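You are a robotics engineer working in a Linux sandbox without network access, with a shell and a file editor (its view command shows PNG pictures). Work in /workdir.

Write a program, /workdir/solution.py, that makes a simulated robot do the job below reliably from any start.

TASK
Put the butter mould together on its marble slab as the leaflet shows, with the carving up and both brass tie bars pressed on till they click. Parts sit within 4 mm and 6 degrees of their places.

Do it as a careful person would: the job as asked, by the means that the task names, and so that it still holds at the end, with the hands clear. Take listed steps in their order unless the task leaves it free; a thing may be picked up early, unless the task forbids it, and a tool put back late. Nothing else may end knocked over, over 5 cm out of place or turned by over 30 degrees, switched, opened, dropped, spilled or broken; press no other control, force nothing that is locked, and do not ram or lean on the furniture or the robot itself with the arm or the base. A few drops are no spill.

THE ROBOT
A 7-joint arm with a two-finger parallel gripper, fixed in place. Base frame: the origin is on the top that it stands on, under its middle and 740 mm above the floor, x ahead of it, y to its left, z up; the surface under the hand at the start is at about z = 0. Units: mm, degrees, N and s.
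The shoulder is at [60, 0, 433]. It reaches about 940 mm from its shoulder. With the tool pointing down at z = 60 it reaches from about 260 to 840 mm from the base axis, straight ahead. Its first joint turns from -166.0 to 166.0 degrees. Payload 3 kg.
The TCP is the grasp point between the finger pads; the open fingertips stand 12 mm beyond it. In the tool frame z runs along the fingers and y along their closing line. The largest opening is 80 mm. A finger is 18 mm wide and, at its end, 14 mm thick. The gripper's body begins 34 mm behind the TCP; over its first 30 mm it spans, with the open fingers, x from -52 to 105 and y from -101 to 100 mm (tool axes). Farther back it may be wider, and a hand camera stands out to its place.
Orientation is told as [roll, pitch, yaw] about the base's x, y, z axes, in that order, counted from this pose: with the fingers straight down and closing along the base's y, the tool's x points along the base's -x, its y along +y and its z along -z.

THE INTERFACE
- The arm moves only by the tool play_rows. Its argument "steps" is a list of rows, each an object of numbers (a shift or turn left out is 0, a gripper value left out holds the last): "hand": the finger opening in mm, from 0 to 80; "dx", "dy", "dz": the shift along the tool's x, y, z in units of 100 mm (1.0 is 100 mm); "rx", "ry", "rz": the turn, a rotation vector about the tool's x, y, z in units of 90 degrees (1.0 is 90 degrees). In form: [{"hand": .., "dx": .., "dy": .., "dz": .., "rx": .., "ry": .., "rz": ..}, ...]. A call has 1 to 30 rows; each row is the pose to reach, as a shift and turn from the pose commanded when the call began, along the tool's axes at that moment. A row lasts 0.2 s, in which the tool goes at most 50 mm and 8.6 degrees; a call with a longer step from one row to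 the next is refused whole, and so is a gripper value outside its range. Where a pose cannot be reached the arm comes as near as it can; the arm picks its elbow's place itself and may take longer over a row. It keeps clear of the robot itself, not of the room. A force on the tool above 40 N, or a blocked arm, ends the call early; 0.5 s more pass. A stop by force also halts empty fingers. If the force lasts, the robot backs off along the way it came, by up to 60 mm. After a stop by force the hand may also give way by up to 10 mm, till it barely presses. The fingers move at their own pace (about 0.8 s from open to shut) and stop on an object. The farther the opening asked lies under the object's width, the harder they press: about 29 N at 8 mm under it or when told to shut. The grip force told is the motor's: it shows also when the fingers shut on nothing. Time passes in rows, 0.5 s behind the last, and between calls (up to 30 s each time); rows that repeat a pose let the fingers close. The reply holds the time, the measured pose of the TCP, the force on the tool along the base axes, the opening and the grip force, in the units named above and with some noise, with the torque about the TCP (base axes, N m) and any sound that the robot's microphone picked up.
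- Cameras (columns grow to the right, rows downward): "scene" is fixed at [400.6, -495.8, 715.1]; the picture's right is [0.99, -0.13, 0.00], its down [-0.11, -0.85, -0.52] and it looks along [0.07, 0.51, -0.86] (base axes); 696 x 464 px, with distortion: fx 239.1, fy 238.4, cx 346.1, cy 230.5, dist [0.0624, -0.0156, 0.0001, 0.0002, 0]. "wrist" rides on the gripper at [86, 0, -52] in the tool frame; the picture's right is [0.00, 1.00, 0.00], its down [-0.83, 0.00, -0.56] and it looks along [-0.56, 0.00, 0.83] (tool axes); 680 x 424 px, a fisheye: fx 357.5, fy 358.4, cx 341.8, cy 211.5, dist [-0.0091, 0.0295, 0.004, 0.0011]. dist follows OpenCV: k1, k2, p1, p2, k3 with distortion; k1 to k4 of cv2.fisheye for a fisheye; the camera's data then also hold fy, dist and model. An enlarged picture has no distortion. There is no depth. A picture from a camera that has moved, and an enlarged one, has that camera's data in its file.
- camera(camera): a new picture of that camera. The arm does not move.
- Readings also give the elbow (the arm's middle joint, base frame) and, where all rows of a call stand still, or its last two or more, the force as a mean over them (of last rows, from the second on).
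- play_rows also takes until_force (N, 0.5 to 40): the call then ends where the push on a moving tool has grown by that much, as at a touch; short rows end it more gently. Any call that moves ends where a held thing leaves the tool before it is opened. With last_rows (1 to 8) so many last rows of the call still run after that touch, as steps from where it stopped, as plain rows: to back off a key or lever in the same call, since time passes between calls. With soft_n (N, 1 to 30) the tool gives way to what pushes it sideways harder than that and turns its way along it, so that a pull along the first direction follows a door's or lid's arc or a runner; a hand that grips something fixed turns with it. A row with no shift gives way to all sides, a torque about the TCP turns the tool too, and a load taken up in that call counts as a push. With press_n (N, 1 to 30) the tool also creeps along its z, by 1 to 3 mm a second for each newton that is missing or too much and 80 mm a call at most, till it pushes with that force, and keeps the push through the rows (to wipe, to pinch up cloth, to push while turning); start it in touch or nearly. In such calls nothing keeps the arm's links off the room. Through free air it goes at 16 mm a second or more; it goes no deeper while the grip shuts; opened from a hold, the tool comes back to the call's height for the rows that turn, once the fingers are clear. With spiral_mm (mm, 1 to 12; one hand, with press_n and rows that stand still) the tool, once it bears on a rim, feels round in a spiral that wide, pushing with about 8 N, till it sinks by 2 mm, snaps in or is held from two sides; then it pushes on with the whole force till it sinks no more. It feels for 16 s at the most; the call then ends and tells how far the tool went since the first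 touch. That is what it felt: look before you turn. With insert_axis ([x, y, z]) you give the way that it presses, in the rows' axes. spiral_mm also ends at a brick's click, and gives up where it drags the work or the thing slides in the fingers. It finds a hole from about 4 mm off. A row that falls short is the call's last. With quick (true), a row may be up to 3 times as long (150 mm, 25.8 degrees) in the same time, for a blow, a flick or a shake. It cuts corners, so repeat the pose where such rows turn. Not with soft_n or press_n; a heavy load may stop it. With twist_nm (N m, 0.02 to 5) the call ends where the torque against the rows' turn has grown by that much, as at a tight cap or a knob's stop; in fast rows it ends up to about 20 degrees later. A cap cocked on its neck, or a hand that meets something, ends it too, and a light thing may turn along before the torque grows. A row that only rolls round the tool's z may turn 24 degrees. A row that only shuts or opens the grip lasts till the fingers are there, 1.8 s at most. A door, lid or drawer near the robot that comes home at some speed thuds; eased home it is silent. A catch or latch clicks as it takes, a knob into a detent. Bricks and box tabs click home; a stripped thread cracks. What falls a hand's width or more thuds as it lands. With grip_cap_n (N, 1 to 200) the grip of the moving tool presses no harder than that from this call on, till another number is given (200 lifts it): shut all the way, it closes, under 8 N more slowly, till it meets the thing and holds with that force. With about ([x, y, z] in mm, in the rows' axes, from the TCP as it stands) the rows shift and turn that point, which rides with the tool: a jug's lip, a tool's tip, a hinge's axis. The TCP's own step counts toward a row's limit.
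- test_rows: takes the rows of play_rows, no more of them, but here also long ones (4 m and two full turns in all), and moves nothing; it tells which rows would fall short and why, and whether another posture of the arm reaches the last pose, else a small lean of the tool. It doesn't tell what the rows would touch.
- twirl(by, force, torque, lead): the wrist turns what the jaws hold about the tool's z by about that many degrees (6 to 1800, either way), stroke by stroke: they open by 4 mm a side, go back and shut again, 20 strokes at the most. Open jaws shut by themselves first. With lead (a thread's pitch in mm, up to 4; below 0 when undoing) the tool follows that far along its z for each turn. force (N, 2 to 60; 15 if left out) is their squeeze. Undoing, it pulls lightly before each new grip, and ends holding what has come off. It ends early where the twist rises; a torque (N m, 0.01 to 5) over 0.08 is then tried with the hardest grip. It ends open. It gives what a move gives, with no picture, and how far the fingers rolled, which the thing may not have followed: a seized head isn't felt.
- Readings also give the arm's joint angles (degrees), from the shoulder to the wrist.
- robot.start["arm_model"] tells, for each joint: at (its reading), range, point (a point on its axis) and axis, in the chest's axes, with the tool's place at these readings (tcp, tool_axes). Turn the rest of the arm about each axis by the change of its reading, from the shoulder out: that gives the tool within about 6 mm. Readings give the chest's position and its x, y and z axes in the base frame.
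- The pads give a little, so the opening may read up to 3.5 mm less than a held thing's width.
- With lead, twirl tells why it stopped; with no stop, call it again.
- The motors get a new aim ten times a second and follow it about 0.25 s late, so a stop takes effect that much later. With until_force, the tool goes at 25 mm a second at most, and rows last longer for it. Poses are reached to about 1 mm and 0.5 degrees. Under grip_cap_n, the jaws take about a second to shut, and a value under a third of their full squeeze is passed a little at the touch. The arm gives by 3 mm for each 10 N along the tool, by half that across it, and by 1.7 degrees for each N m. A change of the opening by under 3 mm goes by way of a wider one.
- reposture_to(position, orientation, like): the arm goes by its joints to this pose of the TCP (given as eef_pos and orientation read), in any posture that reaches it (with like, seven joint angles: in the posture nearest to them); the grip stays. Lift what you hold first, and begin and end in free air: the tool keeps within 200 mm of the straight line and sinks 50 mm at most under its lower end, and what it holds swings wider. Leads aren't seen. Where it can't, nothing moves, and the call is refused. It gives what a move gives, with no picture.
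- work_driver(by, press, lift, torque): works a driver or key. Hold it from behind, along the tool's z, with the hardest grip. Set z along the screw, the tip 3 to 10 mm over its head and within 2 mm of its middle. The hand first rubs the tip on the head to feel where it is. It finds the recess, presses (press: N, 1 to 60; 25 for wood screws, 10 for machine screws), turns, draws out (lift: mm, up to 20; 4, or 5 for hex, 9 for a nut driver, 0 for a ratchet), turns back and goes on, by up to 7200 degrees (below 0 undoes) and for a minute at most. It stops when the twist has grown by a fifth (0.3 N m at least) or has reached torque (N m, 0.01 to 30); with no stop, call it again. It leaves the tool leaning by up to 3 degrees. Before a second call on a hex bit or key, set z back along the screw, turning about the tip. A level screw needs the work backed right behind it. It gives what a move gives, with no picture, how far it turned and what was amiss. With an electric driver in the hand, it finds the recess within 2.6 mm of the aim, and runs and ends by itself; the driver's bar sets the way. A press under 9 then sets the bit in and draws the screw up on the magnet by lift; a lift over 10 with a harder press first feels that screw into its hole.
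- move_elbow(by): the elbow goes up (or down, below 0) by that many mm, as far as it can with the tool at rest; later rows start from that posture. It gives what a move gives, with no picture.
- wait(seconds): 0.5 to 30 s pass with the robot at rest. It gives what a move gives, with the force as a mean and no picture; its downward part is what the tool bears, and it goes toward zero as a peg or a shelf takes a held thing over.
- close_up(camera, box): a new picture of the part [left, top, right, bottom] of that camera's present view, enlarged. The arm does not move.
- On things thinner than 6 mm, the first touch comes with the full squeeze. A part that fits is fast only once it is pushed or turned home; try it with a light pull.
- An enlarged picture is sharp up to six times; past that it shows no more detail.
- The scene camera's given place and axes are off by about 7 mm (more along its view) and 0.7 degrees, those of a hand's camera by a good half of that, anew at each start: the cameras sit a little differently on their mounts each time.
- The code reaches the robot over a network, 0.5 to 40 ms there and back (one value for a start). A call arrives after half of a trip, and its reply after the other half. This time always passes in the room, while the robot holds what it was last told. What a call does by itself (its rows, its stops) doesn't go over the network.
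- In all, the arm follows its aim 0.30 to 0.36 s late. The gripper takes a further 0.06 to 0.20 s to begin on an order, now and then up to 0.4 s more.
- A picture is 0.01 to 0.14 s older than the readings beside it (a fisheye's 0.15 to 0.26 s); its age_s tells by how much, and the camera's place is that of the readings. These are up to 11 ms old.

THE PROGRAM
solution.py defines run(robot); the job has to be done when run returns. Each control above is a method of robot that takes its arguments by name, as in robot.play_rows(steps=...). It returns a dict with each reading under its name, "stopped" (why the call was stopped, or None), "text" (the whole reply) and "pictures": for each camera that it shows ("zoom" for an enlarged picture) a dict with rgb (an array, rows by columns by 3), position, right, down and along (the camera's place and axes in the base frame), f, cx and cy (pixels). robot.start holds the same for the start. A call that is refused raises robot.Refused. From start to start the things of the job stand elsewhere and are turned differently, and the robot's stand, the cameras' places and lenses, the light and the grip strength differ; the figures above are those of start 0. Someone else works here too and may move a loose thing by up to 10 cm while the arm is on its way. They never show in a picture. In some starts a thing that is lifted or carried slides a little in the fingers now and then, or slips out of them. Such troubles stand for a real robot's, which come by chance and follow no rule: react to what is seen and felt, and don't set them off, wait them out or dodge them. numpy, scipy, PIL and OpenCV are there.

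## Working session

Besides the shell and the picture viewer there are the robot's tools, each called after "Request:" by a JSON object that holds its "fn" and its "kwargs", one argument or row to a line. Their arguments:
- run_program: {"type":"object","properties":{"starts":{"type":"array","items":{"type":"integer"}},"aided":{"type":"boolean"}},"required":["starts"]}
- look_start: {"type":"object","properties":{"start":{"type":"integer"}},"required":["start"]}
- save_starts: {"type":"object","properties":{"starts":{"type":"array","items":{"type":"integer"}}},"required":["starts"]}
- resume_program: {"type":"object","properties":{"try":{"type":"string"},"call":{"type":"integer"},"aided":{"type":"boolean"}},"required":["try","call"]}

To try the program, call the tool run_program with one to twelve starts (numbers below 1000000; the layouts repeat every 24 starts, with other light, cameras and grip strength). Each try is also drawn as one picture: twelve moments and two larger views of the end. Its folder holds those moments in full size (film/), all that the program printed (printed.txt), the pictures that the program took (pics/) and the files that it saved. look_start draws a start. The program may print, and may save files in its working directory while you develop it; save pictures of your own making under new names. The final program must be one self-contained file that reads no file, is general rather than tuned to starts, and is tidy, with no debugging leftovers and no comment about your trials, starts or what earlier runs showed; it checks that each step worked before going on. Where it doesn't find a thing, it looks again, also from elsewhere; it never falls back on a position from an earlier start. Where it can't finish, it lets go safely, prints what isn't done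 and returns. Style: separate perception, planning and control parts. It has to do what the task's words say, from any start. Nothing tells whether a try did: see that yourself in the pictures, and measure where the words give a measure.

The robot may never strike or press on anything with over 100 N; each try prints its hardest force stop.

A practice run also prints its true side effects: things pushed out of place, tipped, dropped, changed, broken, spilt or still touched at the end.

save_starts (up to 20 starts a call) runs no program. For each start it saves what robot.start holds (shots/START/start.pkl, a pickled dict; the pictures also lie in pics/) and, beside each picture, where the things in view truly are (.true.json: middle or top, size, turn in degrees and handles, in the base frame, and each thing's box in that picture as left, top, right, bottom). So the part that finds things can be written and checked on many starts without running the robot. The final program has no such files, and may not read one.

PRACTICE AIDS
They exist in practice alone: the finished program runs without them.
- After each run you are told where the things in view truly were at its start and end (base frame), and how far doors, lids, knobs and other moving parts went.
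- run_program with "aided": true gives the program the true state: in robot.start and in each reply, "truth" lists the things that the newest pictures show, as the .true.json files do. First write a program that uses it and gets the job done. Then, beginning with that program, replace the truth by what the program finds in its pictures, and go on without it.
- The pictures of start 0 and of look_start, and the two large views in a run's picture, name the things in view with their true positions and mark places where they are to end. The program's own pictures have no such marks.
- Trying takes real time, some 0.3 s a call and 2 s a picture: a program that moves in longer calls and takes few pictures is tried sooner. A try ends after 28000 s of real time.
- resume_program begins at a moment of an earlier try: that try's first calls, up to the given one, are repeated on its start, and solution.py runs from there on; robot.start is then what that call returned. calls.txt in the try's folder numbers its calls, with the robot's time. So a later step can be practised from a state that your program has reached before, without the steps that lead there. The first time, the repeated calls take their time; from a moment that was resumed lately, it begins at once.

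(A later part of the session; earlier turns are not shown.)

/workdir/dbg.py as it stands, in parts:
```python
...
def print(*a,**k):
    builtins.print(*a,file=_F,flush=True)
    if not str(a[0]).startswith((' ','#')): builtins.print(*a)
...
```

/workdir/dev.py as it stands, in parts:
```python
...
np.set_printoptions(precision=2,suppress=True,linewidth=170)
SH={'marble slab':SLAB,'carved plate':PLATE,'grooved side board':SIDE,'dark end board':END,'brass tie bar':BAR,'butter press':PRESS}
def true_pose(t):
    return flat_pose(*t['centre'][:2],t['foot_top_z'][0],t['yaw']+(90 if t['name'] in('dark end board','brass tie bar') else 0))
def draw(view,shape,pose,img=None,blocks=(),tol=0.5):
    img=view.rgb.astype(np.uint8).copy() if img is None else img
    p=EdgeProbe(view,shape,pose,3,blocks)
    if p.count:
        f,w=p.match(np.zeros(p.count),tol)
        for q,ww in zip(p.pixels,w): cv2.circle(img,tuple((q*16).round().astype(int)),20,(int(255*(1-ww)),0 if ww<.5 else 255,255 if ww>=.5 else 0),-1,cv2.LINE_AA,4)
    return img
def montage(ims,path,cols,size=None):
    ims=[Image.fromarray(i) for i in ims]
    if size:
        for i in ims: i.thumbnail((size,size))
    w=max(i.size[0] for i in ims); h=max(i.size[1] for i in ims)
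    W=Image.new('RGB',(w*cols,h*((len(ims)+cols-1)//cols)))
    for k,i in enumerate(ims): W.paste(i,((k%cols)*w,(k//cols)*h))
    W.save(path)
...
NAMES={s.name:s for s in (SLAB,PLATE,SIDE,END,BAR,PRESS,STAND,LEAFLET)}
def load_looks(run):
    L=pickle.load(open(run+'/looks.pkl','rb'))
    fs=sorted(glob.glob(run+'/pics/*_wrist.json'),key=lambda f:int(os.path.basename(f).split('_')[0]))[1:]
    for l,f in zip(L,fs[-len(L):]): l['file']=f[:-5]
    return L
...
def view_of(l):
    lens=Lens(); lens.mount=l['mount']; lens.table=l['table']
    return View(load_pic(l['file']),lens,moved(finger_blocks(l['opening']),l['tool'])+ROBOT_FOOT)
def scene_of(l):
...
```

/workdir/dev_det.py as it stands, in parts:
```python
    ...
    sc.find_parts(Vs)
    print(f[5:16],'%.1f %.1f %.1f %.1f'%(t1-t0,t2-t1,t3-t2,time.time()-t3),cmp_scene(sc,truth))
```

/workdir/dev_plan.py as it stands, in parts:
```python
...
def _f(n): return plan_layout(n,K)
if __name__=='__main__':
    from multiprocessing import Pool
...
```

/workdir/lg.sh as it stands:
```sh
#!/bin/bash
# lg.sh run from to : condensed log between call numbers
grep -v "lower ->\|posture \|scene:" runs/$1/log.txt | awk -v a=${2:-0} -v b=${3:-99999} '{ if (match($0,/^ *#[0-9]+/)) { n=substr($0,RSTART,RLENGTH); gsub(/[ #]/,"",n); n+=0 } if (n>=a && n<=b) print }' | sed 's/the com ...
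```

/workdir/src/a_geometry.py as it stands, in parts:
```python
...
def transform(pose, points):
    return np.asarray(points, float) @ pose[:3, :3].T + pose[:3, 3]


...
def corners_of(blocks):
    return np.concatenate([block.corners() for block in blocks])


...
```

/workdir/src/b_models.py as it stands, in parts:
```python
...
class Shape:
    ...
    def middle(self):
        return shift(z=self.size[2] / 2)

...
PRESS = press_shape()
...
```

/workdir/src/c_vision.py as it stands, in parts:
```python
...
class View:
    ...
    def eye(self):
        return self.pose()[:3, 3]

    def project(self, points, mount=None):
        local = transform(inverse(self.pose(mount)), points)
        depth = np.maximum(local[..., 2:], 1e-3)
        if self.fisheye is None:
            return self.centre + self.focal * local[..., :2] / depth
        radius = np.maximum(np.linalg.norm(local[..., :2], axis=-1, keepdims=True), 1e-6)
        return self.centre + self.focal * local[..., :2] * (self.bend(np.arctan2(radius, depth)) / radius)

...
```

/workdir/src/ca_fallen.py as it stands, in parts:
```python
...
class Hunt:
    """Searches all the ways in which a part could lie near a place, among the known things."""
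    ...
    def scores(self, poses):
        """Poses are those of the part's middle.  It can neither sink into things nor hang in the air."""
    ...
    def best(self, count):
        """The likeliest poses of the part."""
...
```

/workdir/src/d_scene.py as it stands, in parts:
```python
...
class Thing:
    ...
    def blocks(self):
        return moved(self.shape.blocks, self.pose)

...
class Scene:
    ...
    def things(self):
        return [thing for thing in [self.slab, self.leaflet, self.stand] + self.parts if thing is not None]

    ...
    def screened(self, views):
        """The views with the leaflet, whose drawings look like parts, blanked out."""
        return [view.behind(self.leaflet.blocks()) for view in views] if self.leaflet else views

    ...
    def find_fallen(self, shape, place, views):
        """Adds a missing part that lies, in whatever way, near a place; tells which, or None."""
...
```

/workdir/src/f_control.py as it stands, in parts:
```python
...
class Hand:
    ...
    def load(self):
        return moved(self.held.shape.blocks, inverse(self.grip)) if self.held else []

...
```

View /workdir/runs/020_start7/film.png

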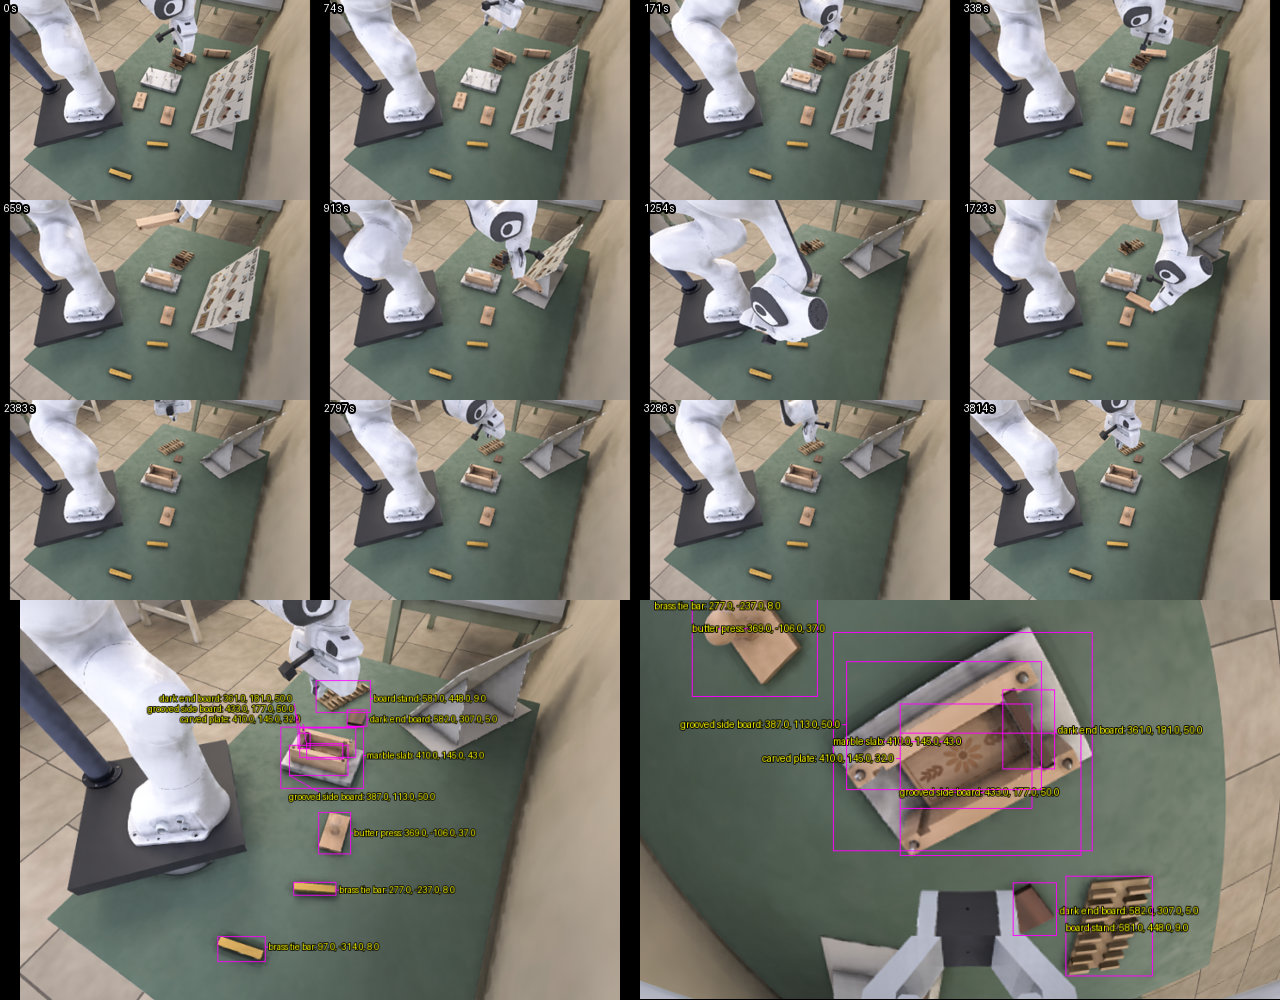

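```bash
cd /workdir && for s in 0 4; do echo "=== $s"; ./lg.sh 020_start$s 0 9999 | grep -v "mould -> True\|REFUSED" | awk '/FORCED DROP tie/{p=1} p' | head -42; done
```

```text
=== 0
 FORCED DROP tie bar at [ 109.4 -326.6 64.7] room 52 tilt [-10.4 -3.4 0. ]
Trying again: the tie bar slipped out of the fingers
#433 t748 search(tie bar, [ 110.2 -325.7 20. ])
 fallen tie bar -> [ 113.8 -320.1 8. ] att 2 up [ 0. 100. 0.] true ([114.0, -320.0, 8.0], 0, [0.0, 16.0])
 fallen tie bar -> [ 114.1 -320. 8. ] att 2 up [ -0. -100. 0.] true ([114.0, -320.0, 8.0], 0, [0.0, 16.0])
 orient ['-0.07', '0.00', '0.00', '-0.07'] up [ -0. 0. 100.]
#454 t793 take(G(tie bar at [ 114.1 -320. ] grip [ 0. 0. 15.] [ 0. 0. 180.] roll 0))
 tie bar -> True [-0.5 -0.2 0. 0. -0. -0. ] sup 0.98 n115 d0.2
Trying again: the fingers missed the tie bar
#468 t825 take(G(tie bar at [ 179.2 -215.7] grip [-12. 0. 15.] [0. 0. 0.] roll 0))
 tie bar -> True [-0.6 -2. -0. 0. 0. 0.1] sup 0.95 n123 d0.2
#484 t855 line_up(P([75. 0. 76.] -90))
 tie bar -> True [ 1.1 -0.6 0.1 0.2 -0.1 -0.1] sup 0.92 n72 d0.7
 tie bar -> True [ 0.1 -0. -0.1 0. 0.2 -0.1] sup 0.98 n73 d0.7
#501 t877 insert(P([75. 0. 76.] -90))
#502 t880 feel_in()
 #503 play_rows pos [261.6, 156.4, 91.3] op 16.1: the tool went since the first touch: [0.3, -0.1, -5.0] | heard: snap | stopped in row 3: it sank and bears again, or is held from two sides; 
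 seating [ 0.3 -0. 0.6 0.1 -0.1 0.5] sup 0.95 n122 d0.7
#509 t891 take(G(tie bar at [ 114.6 -320.1] grip [ 0. 0. 15.] [ 0. 0. 180.] roll 0))
 tie bar -> False [0. 0. 0. 0. 0. 0.] nofit 0.92/0.7 0.00/3.1
Trying again: the tie bar is no longer at its place
#517 t906 search(tie bar, [ 114.6 -320.1 20. ])
 fallen tie bar -> [ 152.1 -263.3 8. ] att 2 up [ 0. 100. 0.] true ([151.0, -264.0, 8.0], 0, [0.0, 16.0])
 fallen tie bar -> [ 152.2 -263.8 8. ] att 2 up [ -0. 100. -0.] true ([151.0, -264.0, 8.0], 0, [0.0, 16.0])
 orient ['0.00', '-0.06', '-0.16', '0.00'] up [ -0. 0. 100.]
#536 t946 take(G(tie bar at [ 152.2 -263.8] grip [ 0. 0. 15.] [0. 0. 0.] roll 0))
 tie bar -> True [ 0.1 -0.3 0. 0. -0. -0.1] sup 0.98 n115 d0.2
#552 t979 line_up(P([-75. 0. 76.] -90))
 FORCED DROP tie bar at [367.8 -70.5 127.8] room 81 tilt [7.7 2.5 0. ]
 #557 play_rows pos [367.6, -70.6, 127.7] op 26.1: heard: thud
Trying again: the tie bar slipped out of the fingers
#560 t991 search(tie bar, [367.8 -71.6 20. ])
 fallen tie bar -> [384.6 -76.9 8. ] att 2 up [ 0. 100. -0.] true ([384.0, -77.0, 8.0], 0, [0.0, 16.0])
 fallen tie bar -> [384.7 -76.8 8. ] att 2 up [ -0. 100. -0.] true ([384.0, -77.0, 8.0], 0, [0.0, 16.0])
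 orient ['-0.15', '-0.08', '-0.22', '0.00'] up [ -0. 0. 100.]
#584 t1038 take(G(tie bar at [384.7 -76.8] grip [ 0. 0. 15.] [ 0. 0. 180.] roll 0))
 tie bar -> True [-0.1 -0.3 0. 0. -0. -0.2] sup 0.98 n115 d0.2
#596 t1066 line_up(P([-75. 0. 76.] 90))
 tie bar -> True [-1.6 0.5 0.2 -0.1 0.3 -0.3] sup 0.93 n84 d0.7
 tie bar -> True [ 0.2 0.1 -0.1 -0. 0.1 -0. ] sup 0.97 n85 d0.7
#611 t1083 insert(P([-75. 0. 76.] 90))
 #614 play_rows pos [376.5, 59.5, 91.5] op 16.0: heard: snap | stopped in row 9: F, as far along as the tool got
=== 4
 FORCED DROP tie bar at [ 305.5 -392.5 65.2] room 39 tilt [ 5.5 -6.6 0. ]
Trying again: the tie bar slipped out of the fingers
#280 t445 search(tie bar, [ 305.7 -393.2 20. ])
 fallen tie bar -> [ 313.7 -381. 8. ] att 2 up [ 0. 100. -0.] true ([314.0, -382.0, 8.0], 0, [0.0, 16.0])
 fallen tie bar -> [ 313.6 -381. 8. ] att 2 up [ -0. 100. 0.] true ([314.0, -382.0, 8.0], 0, [0.0, 16.0])
 orient ['-0.06', '-0.08', '-0.07', '0.00'] up [ -0. -0. 100.]
#310 t515 take(G(tie bar at [ 313.6 -381. ] grip [-12. 0. 16.6] [ 0. -10. 0.] roll 0))
 tie bar -> True [ 0.8 -0.2 -0. 0. 0. -0. ] sup 0.92 n129 d0.3
Trying again: the fingers missed the tie bar
#326 t551 take(G(tie bar at [ 14.9 -223.1] grip [-12. 0. 16.6] [-15.7 0. 179.3] roll 0))
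 tie bar -> True [-1. 1.3 0. 0. 0. -0.1] sup 0.81 n101 d2.0
#339 t574 line_up(P([75. 0. 76.] 90))
 tie bar -> True [ 0. -1. -0.1 0.4 0.1 -0.2] sup 0.65 n72 d1.0
 tie bar -> True [-8.5 -0.4 1.4 0.1 3.1 0.3] sup 0.85 n72 d1.1
 tie bar -> True [ 0.1 0.3 0. -0.1 -1. 0.1] sup 0.90 n76 d0.9
 tie bar -> True [ 0.1 0. -0.5 -0. -0.7 -0. ] sup 0.93 n76 d0.9
#378 t613 insert(P([75. 0. 76.] 90))
#379 t616 feel_in()
 #380 play_rows pos [322.2, 158.9, 92.5] op 15.9: the tool went since the first touch: [-0.2, 0.2, -0.7] | heard: snap | stopped in row 3: it sank and bears again, or is held from two sides; 
 seating [-0.2 0.1 0.9 -0. -0.4 -0.3] sup 0.91 n108 d0.9
#386 t626 take(G(tie bar at [ 314.4 -381.4] grip [-12. 0. 16.6] [ 0. -10. 0.] roll 0))
 tie bar -> False [0. 0. 0. 0. 0. 0.] nofit 0.88/0.8 0.02/3.3
Trying again: the tie bar is no longer at its place
#393 t638 search(tie bar, [ 314.4 -381.4 20. ])
 fallen tie bar -> [ 397.9 -357.7 8. ] att 0 up [ 0. -0. 100.] true ([398.0, -359.0, 8.0], 0, [0.0, 16.0])
 fallen tie bar -> [ 397.8 -358.1 8. ] att 2 up [ -0. 0. -100.] true ([398.0, -359.0, 8.0], 0, [0.0, 16.0])
 orient ['-0.08', '-0.05', '0.00', '-0.06'] up [ -0. -0. 100.]
#422 t702 take(G(tie bar at [ 397.8 -358.1] grip [-36. 0. 16.4] [ 0. -20. 0.] roll 0))
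 tie bar -> True [ 0.4 0.4 0. 0. -0. 0. ] sup 0.92 n129 d0.4
#436 t740 line_up(P([-75. 0. 76.] 90))
 tie bar -> True [ 0.2 -0.1 0.2 -0.3 0.6 1.2] sup 0.79 n35 d1.1
 tie bar -> True [-0.2 0. 0.2 0. -0.3 -0. ] sup 0.81 n35 d1.1
#454 t766 insert(P([-75. 0. 76.] 90))
#455 t769 feel_in()
 #456 play_rows pos [409.0, 32.7, 92.4] op 15.9: the tool went since the first touch: [-0.2, 0.1, -5.1] | heard: snap | stopped in row 3: it sank and bears again, or is held from two sides; 
 seating [-0.5 0.1 0.5 0.1 0.2 0.1] sup 0.42 n96 d1.1
#462 t780 take(G(butter press at [ 215.1 -223.8] grip [ 0. 0. 62.] [ 0. 0. 180.] roll 0))
 butter press -> True [-1.6 0.5 0. 0. -0. -0.1] sup 0.71 n216 d0.2
#476 t810 line_up(P([ 0. 0. 40.] 180))
 #477 play_rows pos [216.3, -224.2, 152.0] op 30.5: (row 1: the arm would meet the robot's body; short by 4.0 mm and 0.0 degrees)
 butter press -> True [ 1.8 -0. 2.3 -0.3 -0.2 0. ] sup 0.48 n180 d0.7
 butter press -> True [-69. -0.2 58.2 -1.7 91.8 -0.8] nofit 0.22/0.9 0.26/0.8
```

```bash
cd /workdir && ./lg.sh 020_start11 100 780 | grep -v "mould -> True\|REFUSED" | head -110
```

```text
#110 t231 line_up(P([ 0. 0. 24.] 0))
 carved plate -> True [-1.3 0.2 0.4 -0.1 -0.3 -0.2] sup 0.76 n316 d0.5
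 carved plate -> True [ 0.2 -0.1 -0.2 -0. 0.1 0. ] sup 0.78 n319 d0.5
#125 t250 insert(P([ 0. 0. 24.] 0))
 seating [ 0.3 0.4 0.3 0. 0.2 -0.1] sup 0.83 n332 d0.5
#131 t259 take(G(side board at [517.9 490.3] grip [-12. 0. 38.] [0. 0. 0.] roll 0))
 side board -> True [ 0.5 -0.1 0. 0. -0. 0.1] sup 0.93 n226 d0.2
#144 t285 line_up(P([ 0. -39. 24.] 0))
 FORCED DROP side board at [531.2 400.8 141.8] room 48 tilt [-4.1 7.7 -0. ]
 #148 play_rows pos [531.2, 400.8, 141.7] op 27.8: heard: thud
Trying again: the side board slipped out of the fingers
#151 t294 search(side board, [536. 410. 20.])
 fallen side board -> [510.3 412.9 9. ] att 2 up [ 0. -100. 0.] true ([511.0, 413.0, 9.0], 90, [0.0, 18.0])
 fallen side board -> [510.3 412.7 9. ] att 2 up [ 0. -100. 0.] true ([511.0, 413.0, 9.0], 90, [0.0, 18.0])
#173 t340 take(G(side board at [533.9 401.7] grip [ 0. -8. 26.] [86.9 27.4 27.4] roll 0))
 side board -> True [-0.1 -0. -0.4 -0. -0. 0. ] sup 0.94 n218 d0.1
#184 t373 put_aside()
 side board -> True [ 1.3 -1. 0.5 -0. 0.2 0.4] sup 0.87 n101 d1.0
#190 t383 put_down(P([580.2 414.5 85. ] 0))
#196 t397 take(G(side board at [580.2 414.5] grip [ 0. 0. 40.] [ 0. 30. 0.] roll 0))
Trying again: the hand was held up on its way
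#208 t419 take(G(side board at [580.2 414.5] grip [73. 0. 26.] [ 0. 45. 0.] roll 0))
 side board -> False [0. 0. 0. 0. 0. 0.] nofit 0.87/1.0 0.02/5.4
Trying again: the side board is no longer at its place
#212 t424 search(side board, [554.2 414.5 20. ])
 #214 play_rows pos [514.4, 463.1, 244.8] op 37.5: stopped in row 13: the held thing left the tool; 
Trying again: the hand was held up on its way
#215 t435 take(G(side board at [805.3 421.9] grip [74. -0. 38.] [ 0. 0. 180.] roll 24))
 side board -> True [ 0.9 0.3 -0. 0. -0. -0. ] sup 0.89 n395 d0.2
#233 t466 line_up(P([ 0. 39. 24.] 180))
 side board -> True [ 2.1 0. -1. 0.2 -0.6 -0.2] sup 0.78 n72 d1.3
 side board -> True [ 1.1 -0. -1. 0. -1.4 0.2] sup 0.82 n76 d1.1
 side board -> True [ 0.4 -0. -0.9 -0. -0.6 0.1] sup 0.88 n75 d1.1
#259 t496 insert(P([ 0. 39. 24.] 180))
 seating [-0.2 0.1 0.4 0.1 0. -0. ] sup 0.89 n242 d0.8
#268 t516 search(side board, None)
#268 t516 survey()
 fallen side board -> [529.5 454.5 9. ] att 2 up [ -0. -100. 0.] true ([530.0, 455.0, 9.0], 90, [0.0, 18.0])
 fallen side board -> [529.3 454.4 9. ] att 2 up [ -0. -100. 0.] true ([530.0, 455.0, 9.0], 90, [0.0, 18.0])
#329 t621 take(G(side board at [545.8 474.5] grip [-0. -8. 26.] [ -37.9 -104.1 104.1] roll 0))
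 side board -> True [-0.3 -0. 0.1 0. -0.1 -0. ] sup 0.96 n218 d0.1
#341 t658 put_aside()
 FORCED DROP side board at [530.5 499.3 186.7] room 101 tilt [-14.4 6.9 0. ]
 #345 play_rows pos [530.9, 499.2, 186.7] op 62.0: heard: thud
Trying again: the side board slipped out of the fingers
#348 t672 search(side board, [538.3 496.8 20. ])
 fallen side board -> [653.1 563.5 9. ] att 2 up [ 0. -100. 0.] true ([653.0, 564.0, 9.0], 90, [0.0, 18.0])
 fallen side board -> [652.8 563.4 9. ] att 2 up [ -0. -100. 0.] true ([653.0, 564.0, 9.0], 90, [0.0, 18.0])
#368 t708 take(G(side board at [636.5 583.7] grip [-0. -8. 26.] [86. 31.3 31.3] roll 0))
 side board -> True [ 0.5 -0. 0.2 -0. -0. 0. ] sup 0.97 n218 d0.1
#381 t744 put_aside()
 #383 play_rows pos [628.8, 548.2, 199.7] op 0.0: heard: thud | stopped in row 9: the held thing left the tool; 
Trying again: the side board slipped out of the fingers
#385 t751 search(side board, [626.4 547.3 20. ])
 fallen side board -> [654.2 564.8 9. ] att 2 up [ -0. -100. 0.] true ([655.0, 565.0, 9.0], 90, [0.0, 18.0])
 fallen side board -> [654. 564.8 9. ] att 2 up [ -0. -100. 0.] true ([655.0, 565.0, 9.0], 90, [0.0, 18.0])
#405 t792 take(G(side board at [637.7 585. ] grip [-0. -8. 26.] [86. 31.3 31.3] roll 0))
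 side board -> True [ 0.5 -0. 0.2 -0. -0. 0. ] sup 0.97 n218 d0.1
#418 t827 put_aside()
 side board -> True [-1.8 -0.1 0.7 -0.2 0.5 0.6] sup 0.75 n99 d1.2
#423 t838 put_down(P([552.4 518.8 85. ] 60))
#429 t851 take(G(side board at [552.4 518.8] grip [73. 0. 26.] [ 0. 45. 0.] roll 0))
 side board -> False [0. 0. 0. 0. 0. 0.] nofit 0.35/1.3 0.01/8.5
Trying again: the side board is no longer at its place
#438 t861 search(side board, [539.4 496.2 20. ])
 #444 play_rows pos [467.7, 427.1, 235.0] op 37.9: heard: thud | stopped in row 15: the held thing left the tool; 
Trying again: the hand was held up on its way
#445 t876 search(side board, None)
#445 t876 survey()
 fallen side board -> [540.3 426. 9. ] att 2 up [ -0. -100. 0.] true ([541.0, 427.0, 9.0], 90, [0.0, 18.0])
 fallen side board -> [540.3 425.9 9. ] att 2 up [ -0. -100. 0.] true ([541.0, 427.0, 9.0], 90, [0.0, 18.0])
#505 t981 take(G(side board at [533.1 450.9] grip [-0. -8. 26.] [86. 31.3 31.3] roll 0))
 side board -> True [ 0. -0. -0. -0. -0. 0.] sup 0.96 n218 d0.1
#520 t1021 put_aside()
 #522 play_rows pos [516.6, 458.8, 203.0] op 0.3: heard: thud | stopped in row 19: the held thing left the tool; 
Trying again: the side board slipped out of the fingers
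#524 t1031 search(side board, [510.1 461.5 20. ])
 fallen side board -> [393.7 477. 9. ] att 2 up [ 0. -100. 0.] true ([395.0, 478.0, 9.0], 90, [0.0, 18.0])
 fallen side board -> [393.8 476.9 9. ] att 2 up [ 0. -100. 0.] true ([395.0, 478.0, 9.0], 90, [0.0, 18.0])
#547 t1080 take(G(side board at [399.9 502.2] grip [ 0. -8. 26.] [86. 31.3 31.3] roll 0))
 side board -> True [-0.1 -0. -0.2 -0. -0.1 0. ] sup 0.97 n218 d0.1
#560 t1114 put_aside()
 side board -> True [-0.6 -0. 0.7 -0.3 0.6 -0.5] sup 0.81 n99 d1.3
#565 t1123 put_down(P([378.1 534.7 85. ] 90))
#571 t1137 take(G(side board at [378.1 534.7] grip [ 0. 0. 40.] [ 0. 30. 0.] roll 0))
 side board -> False [0. 0. 0. 0. 0. 0.] nofit 0.81/1.3 0.05/2.7
Trying again: the side board is no longer at its place
#582 t1160 search(side board, [378.1 508.7 20. ])
Trying again: the arm finds no way
#587 t1176 search(side board, None)
#587 t1176 survey()
 #637 play_rows pos [360.3, -141.1, 350.9] op 37.9: heard: thud | stopped in row 12: the held thing left the tool; 
Trying again: the hand was held up on its way
#638 t1255 search(side board, None)
#638 t1255 survey()
 fallen side board -> None true ([459.0, 213.0, 50.0], 0, [24.0, 76.0])
 fallen side board -> None true ([459.0, 213.0, 50.0], 0, [24.0, 76.0])
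 fallen side board -> None true ([459.0, 213.0, 50.0], 0, [24.0, 76.0])
 fallen side board -> None true ([459.0, 213.0, 50.0], 0, [24.0, 76.0])
Trying again: no side board was found
#759 t1470 search(side board, None)
#759 t1470 survey()
 fallen side board -> None true ([459.0, 213.0, 50.0], 0, [24.0, 76.0])
 fallen side board -> [ 473.4 -104.1 26. ] att 0 up [ -0. -0. 100.] true ([475.0, -103.0, 28.0], 1, [0.0, 55.0])
```

```bash
cd /workdir && export OMP_NUM_THREADS=1 OPENBLAS_NUM_THREADS=1 && ./lg.sh 020_start4 476 620 | head -40; cat > t7.py <<'E'
from dev import *
L=load_looks('runs/020_start4'); ims=[]
for l in L:
    if 476<l['n']<500 and len(ims)<2:
        v=view_of(l); sc,h=scene_of(l); print(l['n'],l['by'])
        ims.append(draw(v,h.shape,h.pose))
montage(ims,'v/a.png',2)
E
python3 t7.py;  ./lg.sh 020_start7 900 1400 | grep -v "mould -> True\|REFUSED" | head -60
```

```text
#476 t810 line_up(P([ 0. 0. 40.] 180))
 #477 play_rows pos [216.3, -224.2, 152.0] op 30.5: (row 1: the arm would meet the robot's body; short by 4.0 mm and 0.0 degrees)
 butter press -> True [ 1.8 -0. 2.3 -0.3 -0.2 0. ] sup 0.48 n180 d0.7
 mould -> True [ 0.6 -1. 0.3] z-0.5 sup 0.81 n400 d0.2
 butter press -> True [-69. -0.2 58.2 -1.7 91.8 -0.8] nofit 0.22/0.9 0.26/0.8
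 mould -> False [0. 0. 0.] z-0.5 nofit 0.43/0.2 0.43/0.2
#499 t840 find_mould()
 mould -> False [0. 0. 0.] z-0.5 nofit 0.27/0.2 0.27/0.2
#509 t855 survey()
Trying again: the slab was not found again
#546 t915 put_aside()
 butter press -> True [ 0.3 -0.2 1.4 1.3 -0.1 0. ] sup 0.54 n31 d2.8
#550 t923 put_down(P([ 159.3 -551.6 54.7] 101))
#559 t939 search(butter press, [ 156.4 -546.5 20. ])
 fallen butter press -> [ 124.6 -491.3 5.9] att 0 up [ 0. 0. 100.] true ([124.0, -493.0, 37.0], 0, [0.0, 74.0])
#573 t973 take(G(butter press at [ 124.6 -491.3] grip [ 0. 0. 62.] [0. 0. 0.] roll 0))
 butter press -> True [ 0.3 -0.6 0. -0. 0. -0. ] sup 0.74 n216 d0.2
#582 t998 line_up(P([ 0. 0. 40.] 180))
 butter press -> True [ 0.3 0.6 1.3 0.1 0.6 -0.3] sup 0.59 n182 d0.6
 mould -> True [-1.1 0.8 0.1] z0.6 sup 0.84 n407 d0.2
 butter press -> True [ 0.1 -0.2 -0.8 -0.5 -0.5 0.2] sup 0.72 n180 d0.5
 mould -> True [ 0. -0.2 -0. ] z0.6 sup 0.81 n407 d0.2
#600 t1021 insert(P([ 0. 0. 40.] 180))
 mould -> True [-0.2 0.2 -0. ] z0.7 sup 0.76 n674 d0.1
 seating [ 0.7 -0.1 -3.2 -0. 0.4 -0.2] sup 0.64 n152 d0.6
#608 t1038 inspect()
 mould -> True [ 0.5 0.2 -0.1] z0.6 sup 0.70 n1357 d0.1
 seating [ 0.1 -0.1 0.3 -0.1 1.1 -0.5] sup 0.94 n200 d1.8
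 mould -> True [ 0. -0.1 -0. ] z0.7 sup 0.70 n1345 d0.1
 seating [-0.3 -0.3 -0.1 -0.2 -0.8 -0. ] sup 0.90 n220 d1.7
 mould -> True [0. 0. 0.] z0.6 sup 0.77 n1441 d0.1
 seating [-0.6 -0.7 -0.6 0.3 -1.7 0.1] sup 0.62 n95 d0.8
 mould -> True [ 0. 0. -0.] z0.7 sup 0.75 n1470 d0.1
 seating [-1.4 -0. -1.8 0.2 -0.7 1.3] sup 0.61 n95 d0.8
 mould -> True [ 0. -0. 0.] z0.6 sup 0.75 n1347 d0.1
 seating [-0.2 -0.1 0.3 -0.7 -0.4 -0.4] sup 0.66 n219 d0.7
 mould -> True [-0. 0. -0.] z0.7 sup 0.73 n1565 d0.1
 seating [0. 0. 0. 0. 0. 0.] sup 0.00 n0 dinf
 mould -> True [ 0. -0. 0.] z0.5 sup 0.72 n1305 d0.1
 seating [-0.4 0.4 0.3 1.7 -0.1 -0.2] sup 0.91 n245 d0.6
485 ['install', 'g', 'line_up', 'look_at_held']
499 ['install', 'g', 'line_up', 'look_at_held']
 #902 play_rows pos [575.3, 18.3, 464.4] op 37.7: stopped in row 20: the arm was blocked; 
Trying again: the hand was held up on its way
#903 t1786 take(G(side board at [498.8 -16.2] grip [73. 0. 26.] [ 0. 90. 0.] roll 0))
 #905 play_rows pos [575.3, 18.3, 464.4] op 37.7: (row 1: joint 3, 6 at its end (1 is at the shoulder); short by 13.0 mm and 7.0 degrees)
 side board -> True [-0. 0.1 -1.3 -0.6 0. -0. ] sup 0.89 n134 d0.5
#927 t1832 put_aside()
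 side board -> True [-0. 0.4 -0.7 1.7 0.5 -0.1] sup 0.84 n185 d0.9
#932 t1839 put_down(P([502.3 -3.2 85. ] 150))
#938 t1852 take(G(side board at [502.3 -3.2] grip [73. 0. 26.] [ 0. 50. 0.] roll 0))
 side board -> True [ 0. -3.4 0.8 -3.1 0. -0. ] sup 0.90 n145 d1.6
#951 t1873 put_aside()
 side board -> True [-0.1 -0.2 1. -1.1 0.1 -0.3] sup 0.84 n127 d1.3
#958 t1885 put_down(P([263.3 260. 0. ] 60))
#964 t1898 take(G(side board at [263.3 260. ] grip [-12. 0. 38.] [0. 0. 0.] roll 0))
 side board -> True [ 0.7 0.1 0. -0. 0. -0. ] sup 0.95 n215 d0.2
#975 t1917 line_up(P([ 0. -39. 24.] 0))
 side board -> True [ 0.1 -0.3 0.1 0.5 0.1 0.3] sup 0.78 n102 d0.7
 side board -> True [-0.4 -0.2 -0.2 0.2 0.3 -0.5] sup 0.84 n101 d0.7
#989 t1932 insert(P([ 0. -39. 24.] 0))
 seating [ 0.7 -0.3 -0.5 0.4 0.2 -0. ] sup 0.88 n204 d1.1
#998 t1952 take(G(end board at [547. 243.5] grip [ 0. 0. 40.] [ 0. -0. 90.] roll 0))
 end board -> False [0. 0. 0. 0. 0. 0.] nofit 0.88/1.1 0.01/2.4
Trying again: the end board is no longer at its place
#1003 t1961 search(end board, [547. 243.5 20. ])
 fallen end board -> [517. 419. 32.] att 0 up [ -0. -0. 100.] true ([515.0, 417.0, 32.0], 0, [6.0, 58.0])
 fallen end board -> [515.7 417.1 32. ] att 0 up [ -0. -0. 100.] true ([515.0, 417.0, 32.0], 0, [6.0, 58.0])
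#1024 t2007 take(G(end board at [515.7 417.1] grip [12. 0. 40.] [0. 0. 0.] roll 0))
 end board -> True [ 1.3 0.6 0. 0. -0. -0. ] sup 0.67 n78 d0.3
#1034 t2039 line_up(P([60. 0. 24.] -90))
 end board -> True [ 0.6 0.3 -0.7 -0.1 0.7 -1.2] sup 0.86 n94 d0.8
 end board -> True [-0.5 0.1 -0.6 -0. 0.4 0.1] sup 0.87 n92 d0.8
#1053 t2058 insert(P([60. 0. 24.] -90))
 seating [ 0.4 0. 1.5 -0. -0. 0. ] sup 0.79 n62 d1.6
#1061 t2075 take(G(end board at [576.5 265.2] grip [12. 0. 40.] [0. 0. 0.] roll 0))
 end board -> False [0. 0. 0. 0. 0. 0.] nofit 0.76/1.2 0.00/3.2
Trying again: the end board is no longer at its place
#1065 t2081 search(end board, [576.5 265.2 20. ])
 fallen end board -> [553.4 436.4 30.8] att 0 up [ 1. 16. 99.] true ([552.0, 435.0, 32.0], 10, [6.0, 59.0])
 fallen end board -> [553. 435.9 31.6] att 0 up [ 1. 17. 99.] true ([552.0, 435.0, 32.0], 10, [6.0, 59.0])
#1085 t2125 take(G(end board at [557.1 437.4] grip [-12. 0. 40.] [ 0. 0. 180.] roll 0))
 end board -> True [-0.9 -0.6 0.1 -0. -0. -0.1] sup 0.66 n78 d0.3
#1096 t2156 line_up(P([-60. 0. 24.] 90))
 FORCED DROP end board at [528.5 254.2 147.9] room 68 tilt [-8.1 -5.4 0. ]
 #1100 play_rows pos [528.4, 254.3, 147.6] op 19.4: heard: thud
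Trying again: the end board slipped out of the fingers
#1103 t2165 search(end board, [525.8 244. 20. ])
 fallen end board -> None true ([582.0, 307.0, 5.0], 90, [0.0, 10.0])
#1115 t2188 survey()
 fallen end board -> None true ([582.0, 307.0, 5.0], 90, [0.0, 10.0])
 fallen end board -> [583. 307. 8.7] att 2 up [ 0. -99. 14.] true ([582.0, 307.0, 5.0], 90, [0.0, 10.0])
 fallen end board -> [582.3 307.4 10. ] att 2 up [ 1. -97. 24.] true ([582.0, 307.0, 5.0], 90, [0.0, 10.0])
Trying again: the end board cannot be reached
#1193 t2350 search(end board, [582.3 307.4 20. ])
 fallen end board -> None true ([582.0, 307.0, 5.0], 90, [0.0, 10.0])
#1206 t2403 survey()
 fallen end board -> None true ([582.0, 307.0, 5.0], 90, [0.0, 10.0])
 fallen end board -> None true ([582.0, 307.0, 5.0], 90, [0.0, 10.0])
 fallen end board -> None true ([582.0, 307.0, 5.0], 90, [0.0, 10.0])
 fallen end board -> [572. 295.6 11. ] att 2 up [ -0. 100. 0.] true ([582.0, 307.0, 5.0], 90, [0.0, 10.0])
 fallen end board -> [582.2 306.9 8.5] att 2 up [-2. 99. 13.] true ([582.0, 307.0, 5.0], 90, [0.0, 10.0])
```

View /workdir/v/a.png

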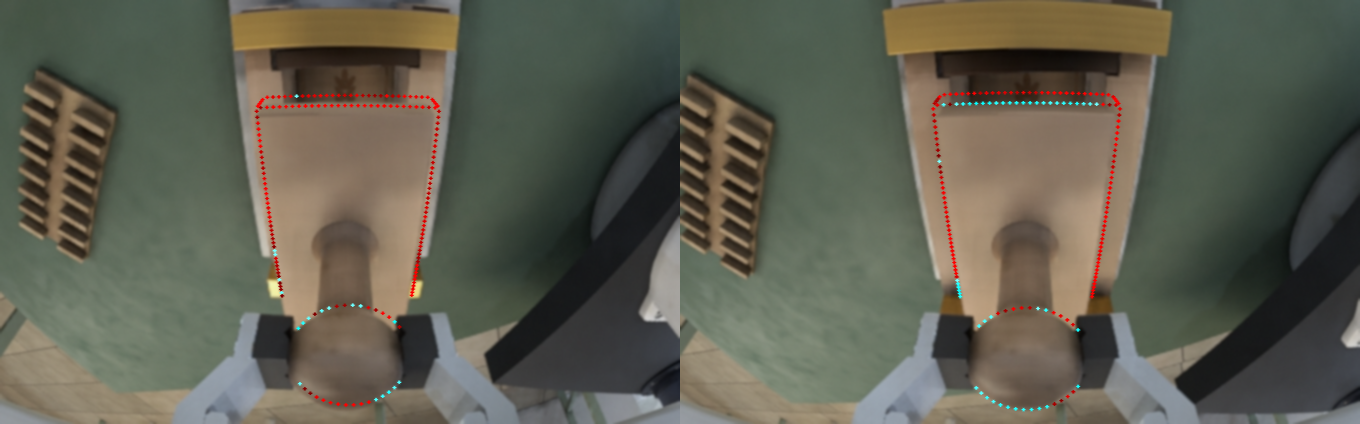

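```bash
cd /workdir && export OMP_NUM_THREADS=1 OPENBLAS_NUM_THREADS=1 && cat > dev_fall.py <<'E'
from dev import *
TN={'side board':'grooved side board','end board':'dark end board','tie bar':'brass tie bar'}
def cases(pats):
    for pat in pats:
      for run in sorted(glob.glob('runs/'+pat)):
        if not os.path.exists(run+'/falls.pkl') or not glob.glob(run+'/pics/*'): continue
        L=load_looks(run)
        for i,f in enumerate(pickle.load(open(run+'/falls.pkl','rb'))):
            nm=TN.get(f['shape'],f['shape']); known=[p for n,p,_,_ in f['things'] if n==f['shape']]
            sh=NAMES[f['shape']]
            tr=[t for k in f['looks'] for t in L[k]['truth'] or [] if t['name']==nm and all(np.linalg.norm((p@sh.middle())[:3,3]-t['centre'])>12 for p in known)]
            tr=tr[-1] if tr else None
            if tr and tr['foot_top_z'][0]>60 and tr['centre'][2]>110: continue
            yield run[5:],i,f,[L[k] for k in f['looks']],tr
def setup(f,ls):
    sc,_=scene_of(f); return sc,NAMES[f['shape']],[view_of(l) for l in ls]
def judge(part,tr,place):
    near=tr is not None and np.abs(np.subtract(tr['centre'],place)[:2]).max()<170
    if part is None: return 'MISS' if near else 'ok-none'
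    if tr is None: return 'FALSE'
    e=np.linalg.norm(part.middle()-tr['centre']); c=corners_of(part.blocks())[:,2]
    if part.shape is PRESS: e=np.linalg.norm(transform(part.pose,(0,0,37))-tr['centre'])
    dz=np.abs(np.array([c.min(),c.max()])-tr['foot_top_z']).max()
    return ('ok' if e<3.5 and dz<3.5 else 'ROUGH' if e<8 and dz<10 else 'WRONG')+' %.1f %.1f'%(e,dz)
if __name__=='__main__':
    sel=os.environ.get('SH',''); half=os.environ.get('H'); n=0; T=0
    for k,(run,i,f,ls,tr) in enumerate(cases(sys.argv[1:])):
        if sel not in f['shape'] or (half and k%2!=int(half)): continue
        sc,sh,views=setup(f,ls); t=time.process_time(); p=sc.find_fallen(sh,f['place'],views); t=time.process_time()-t
        r=judge(p,tr,f['place']); n+=1; T+=t
        if not r.startswith('ok') or os.environ.get('ALL'): print(run,i,f['shape'],len(ls),r,tr and (tr['centre'],tr.get('tilt')),None if p is None else p.middle().round(),flush=True)
    print(n,'cases, %.1f s each'%(T/n))
E
cat > t8.py <<'E'
from dev_fall import *
run,idx=sys.argv[1],list(map(int,sys.argv[2:])); ims=[]
for r,i,f,ls,tr in cases([run]):
    if i in idx:
        sc,sh,views=setup(f,ls); views=sc.screened(views)
        H=Hunt(sh,f['place'],views,sc.things()); b=H.best(4)
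        print(i,tr,[(p@sh.middle())[:3,3].round() for p in b],H.scores(b@sh.middle()))
        c=np.array(tr['centre']) if tr else f['place']
        for v,cl in list(zip(views,H.clues))[-3:]:
            q=v.project(c).astype(int); im=draw(v,sh,b[0]); x,y=np.clip(q-80,0,(520,264))
            ims.append(cv2.resize(im[y:y+160,x:x+160],(300,300)))
            q=cl.project(np.eye(4)[None],c[None])[0,0,:2].astype(int); x,y=np.clip(q-75,0,350)
            m=np.dstack([cl.fill*.5+.5,cl.edges[...,0],cl.fill*.5+.5])[y:y+150,x:x+150]
            ims.append(cv2.resize((m*255).clip(0,255).astype(np.uint8),(300,300)))
montage(ims,'v/a.png',6)
E
python3 - <<'E'
from dev_fall import *
for r,i,f,ls,tr in cases(['020_start7']):
    if f['shape']=='end board': print(i,len(ls),end='; ')
E
```

```text
29 3; 30 5; 31 3; 32 5; 33 3; 34 3; 35 3; 36 5; 37 3; 38 3; 39 3; 40 3; 41 3; 42 5; 43 3; 44 5; 45 3; 46 5; 47 3; 48 5; 49 3; 50 5; 51 3; 52 3; 53 3; 54 5; 55 3; 56 5; 57 3; 58 5; 59 3; 60 5; 61 3; 62 3; 63 3; 64 5; 65 3; 66 3; 67 5; 68 3; 69 5; 70 3; 71 5; 
```

```bash
cd /workdir && export OMP_NUM_THREADS=1 OPENBLAS_NUM_THREADS=1 && python3 t8.py 020_start7 33 36
```

```text
33 {'name': 'dark end board', 'centre': [582.0, 307.0, 5.0], 'size': [10.0, 68.0, 52.0], 'yaw': -74.0, 'tilt': 90, 'foot_top_z': [0.0, 10.0]} [array([580., 306.,  11.]), array([580., 291.,  11.]), array([592., 308.,  11.]), array([391., 171.,  88.])] [0.53 0.31 0.26 0.1 ]
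36 {'name': 'dark end board', 'centre': [582.0, 307.0, 5.0], 'size': [10.0, 68.0, 52.0], 'yaw': -74.0, 'tilt': 90, 'foot_top_z': [0.0, 10.0]} [array([583., 307.,  12.]), array([582., 308.,  15.]), array([583., 306.,  17.]), array([594., 310.,  11.])] [0.73 0.66 0.58 0.36]
```

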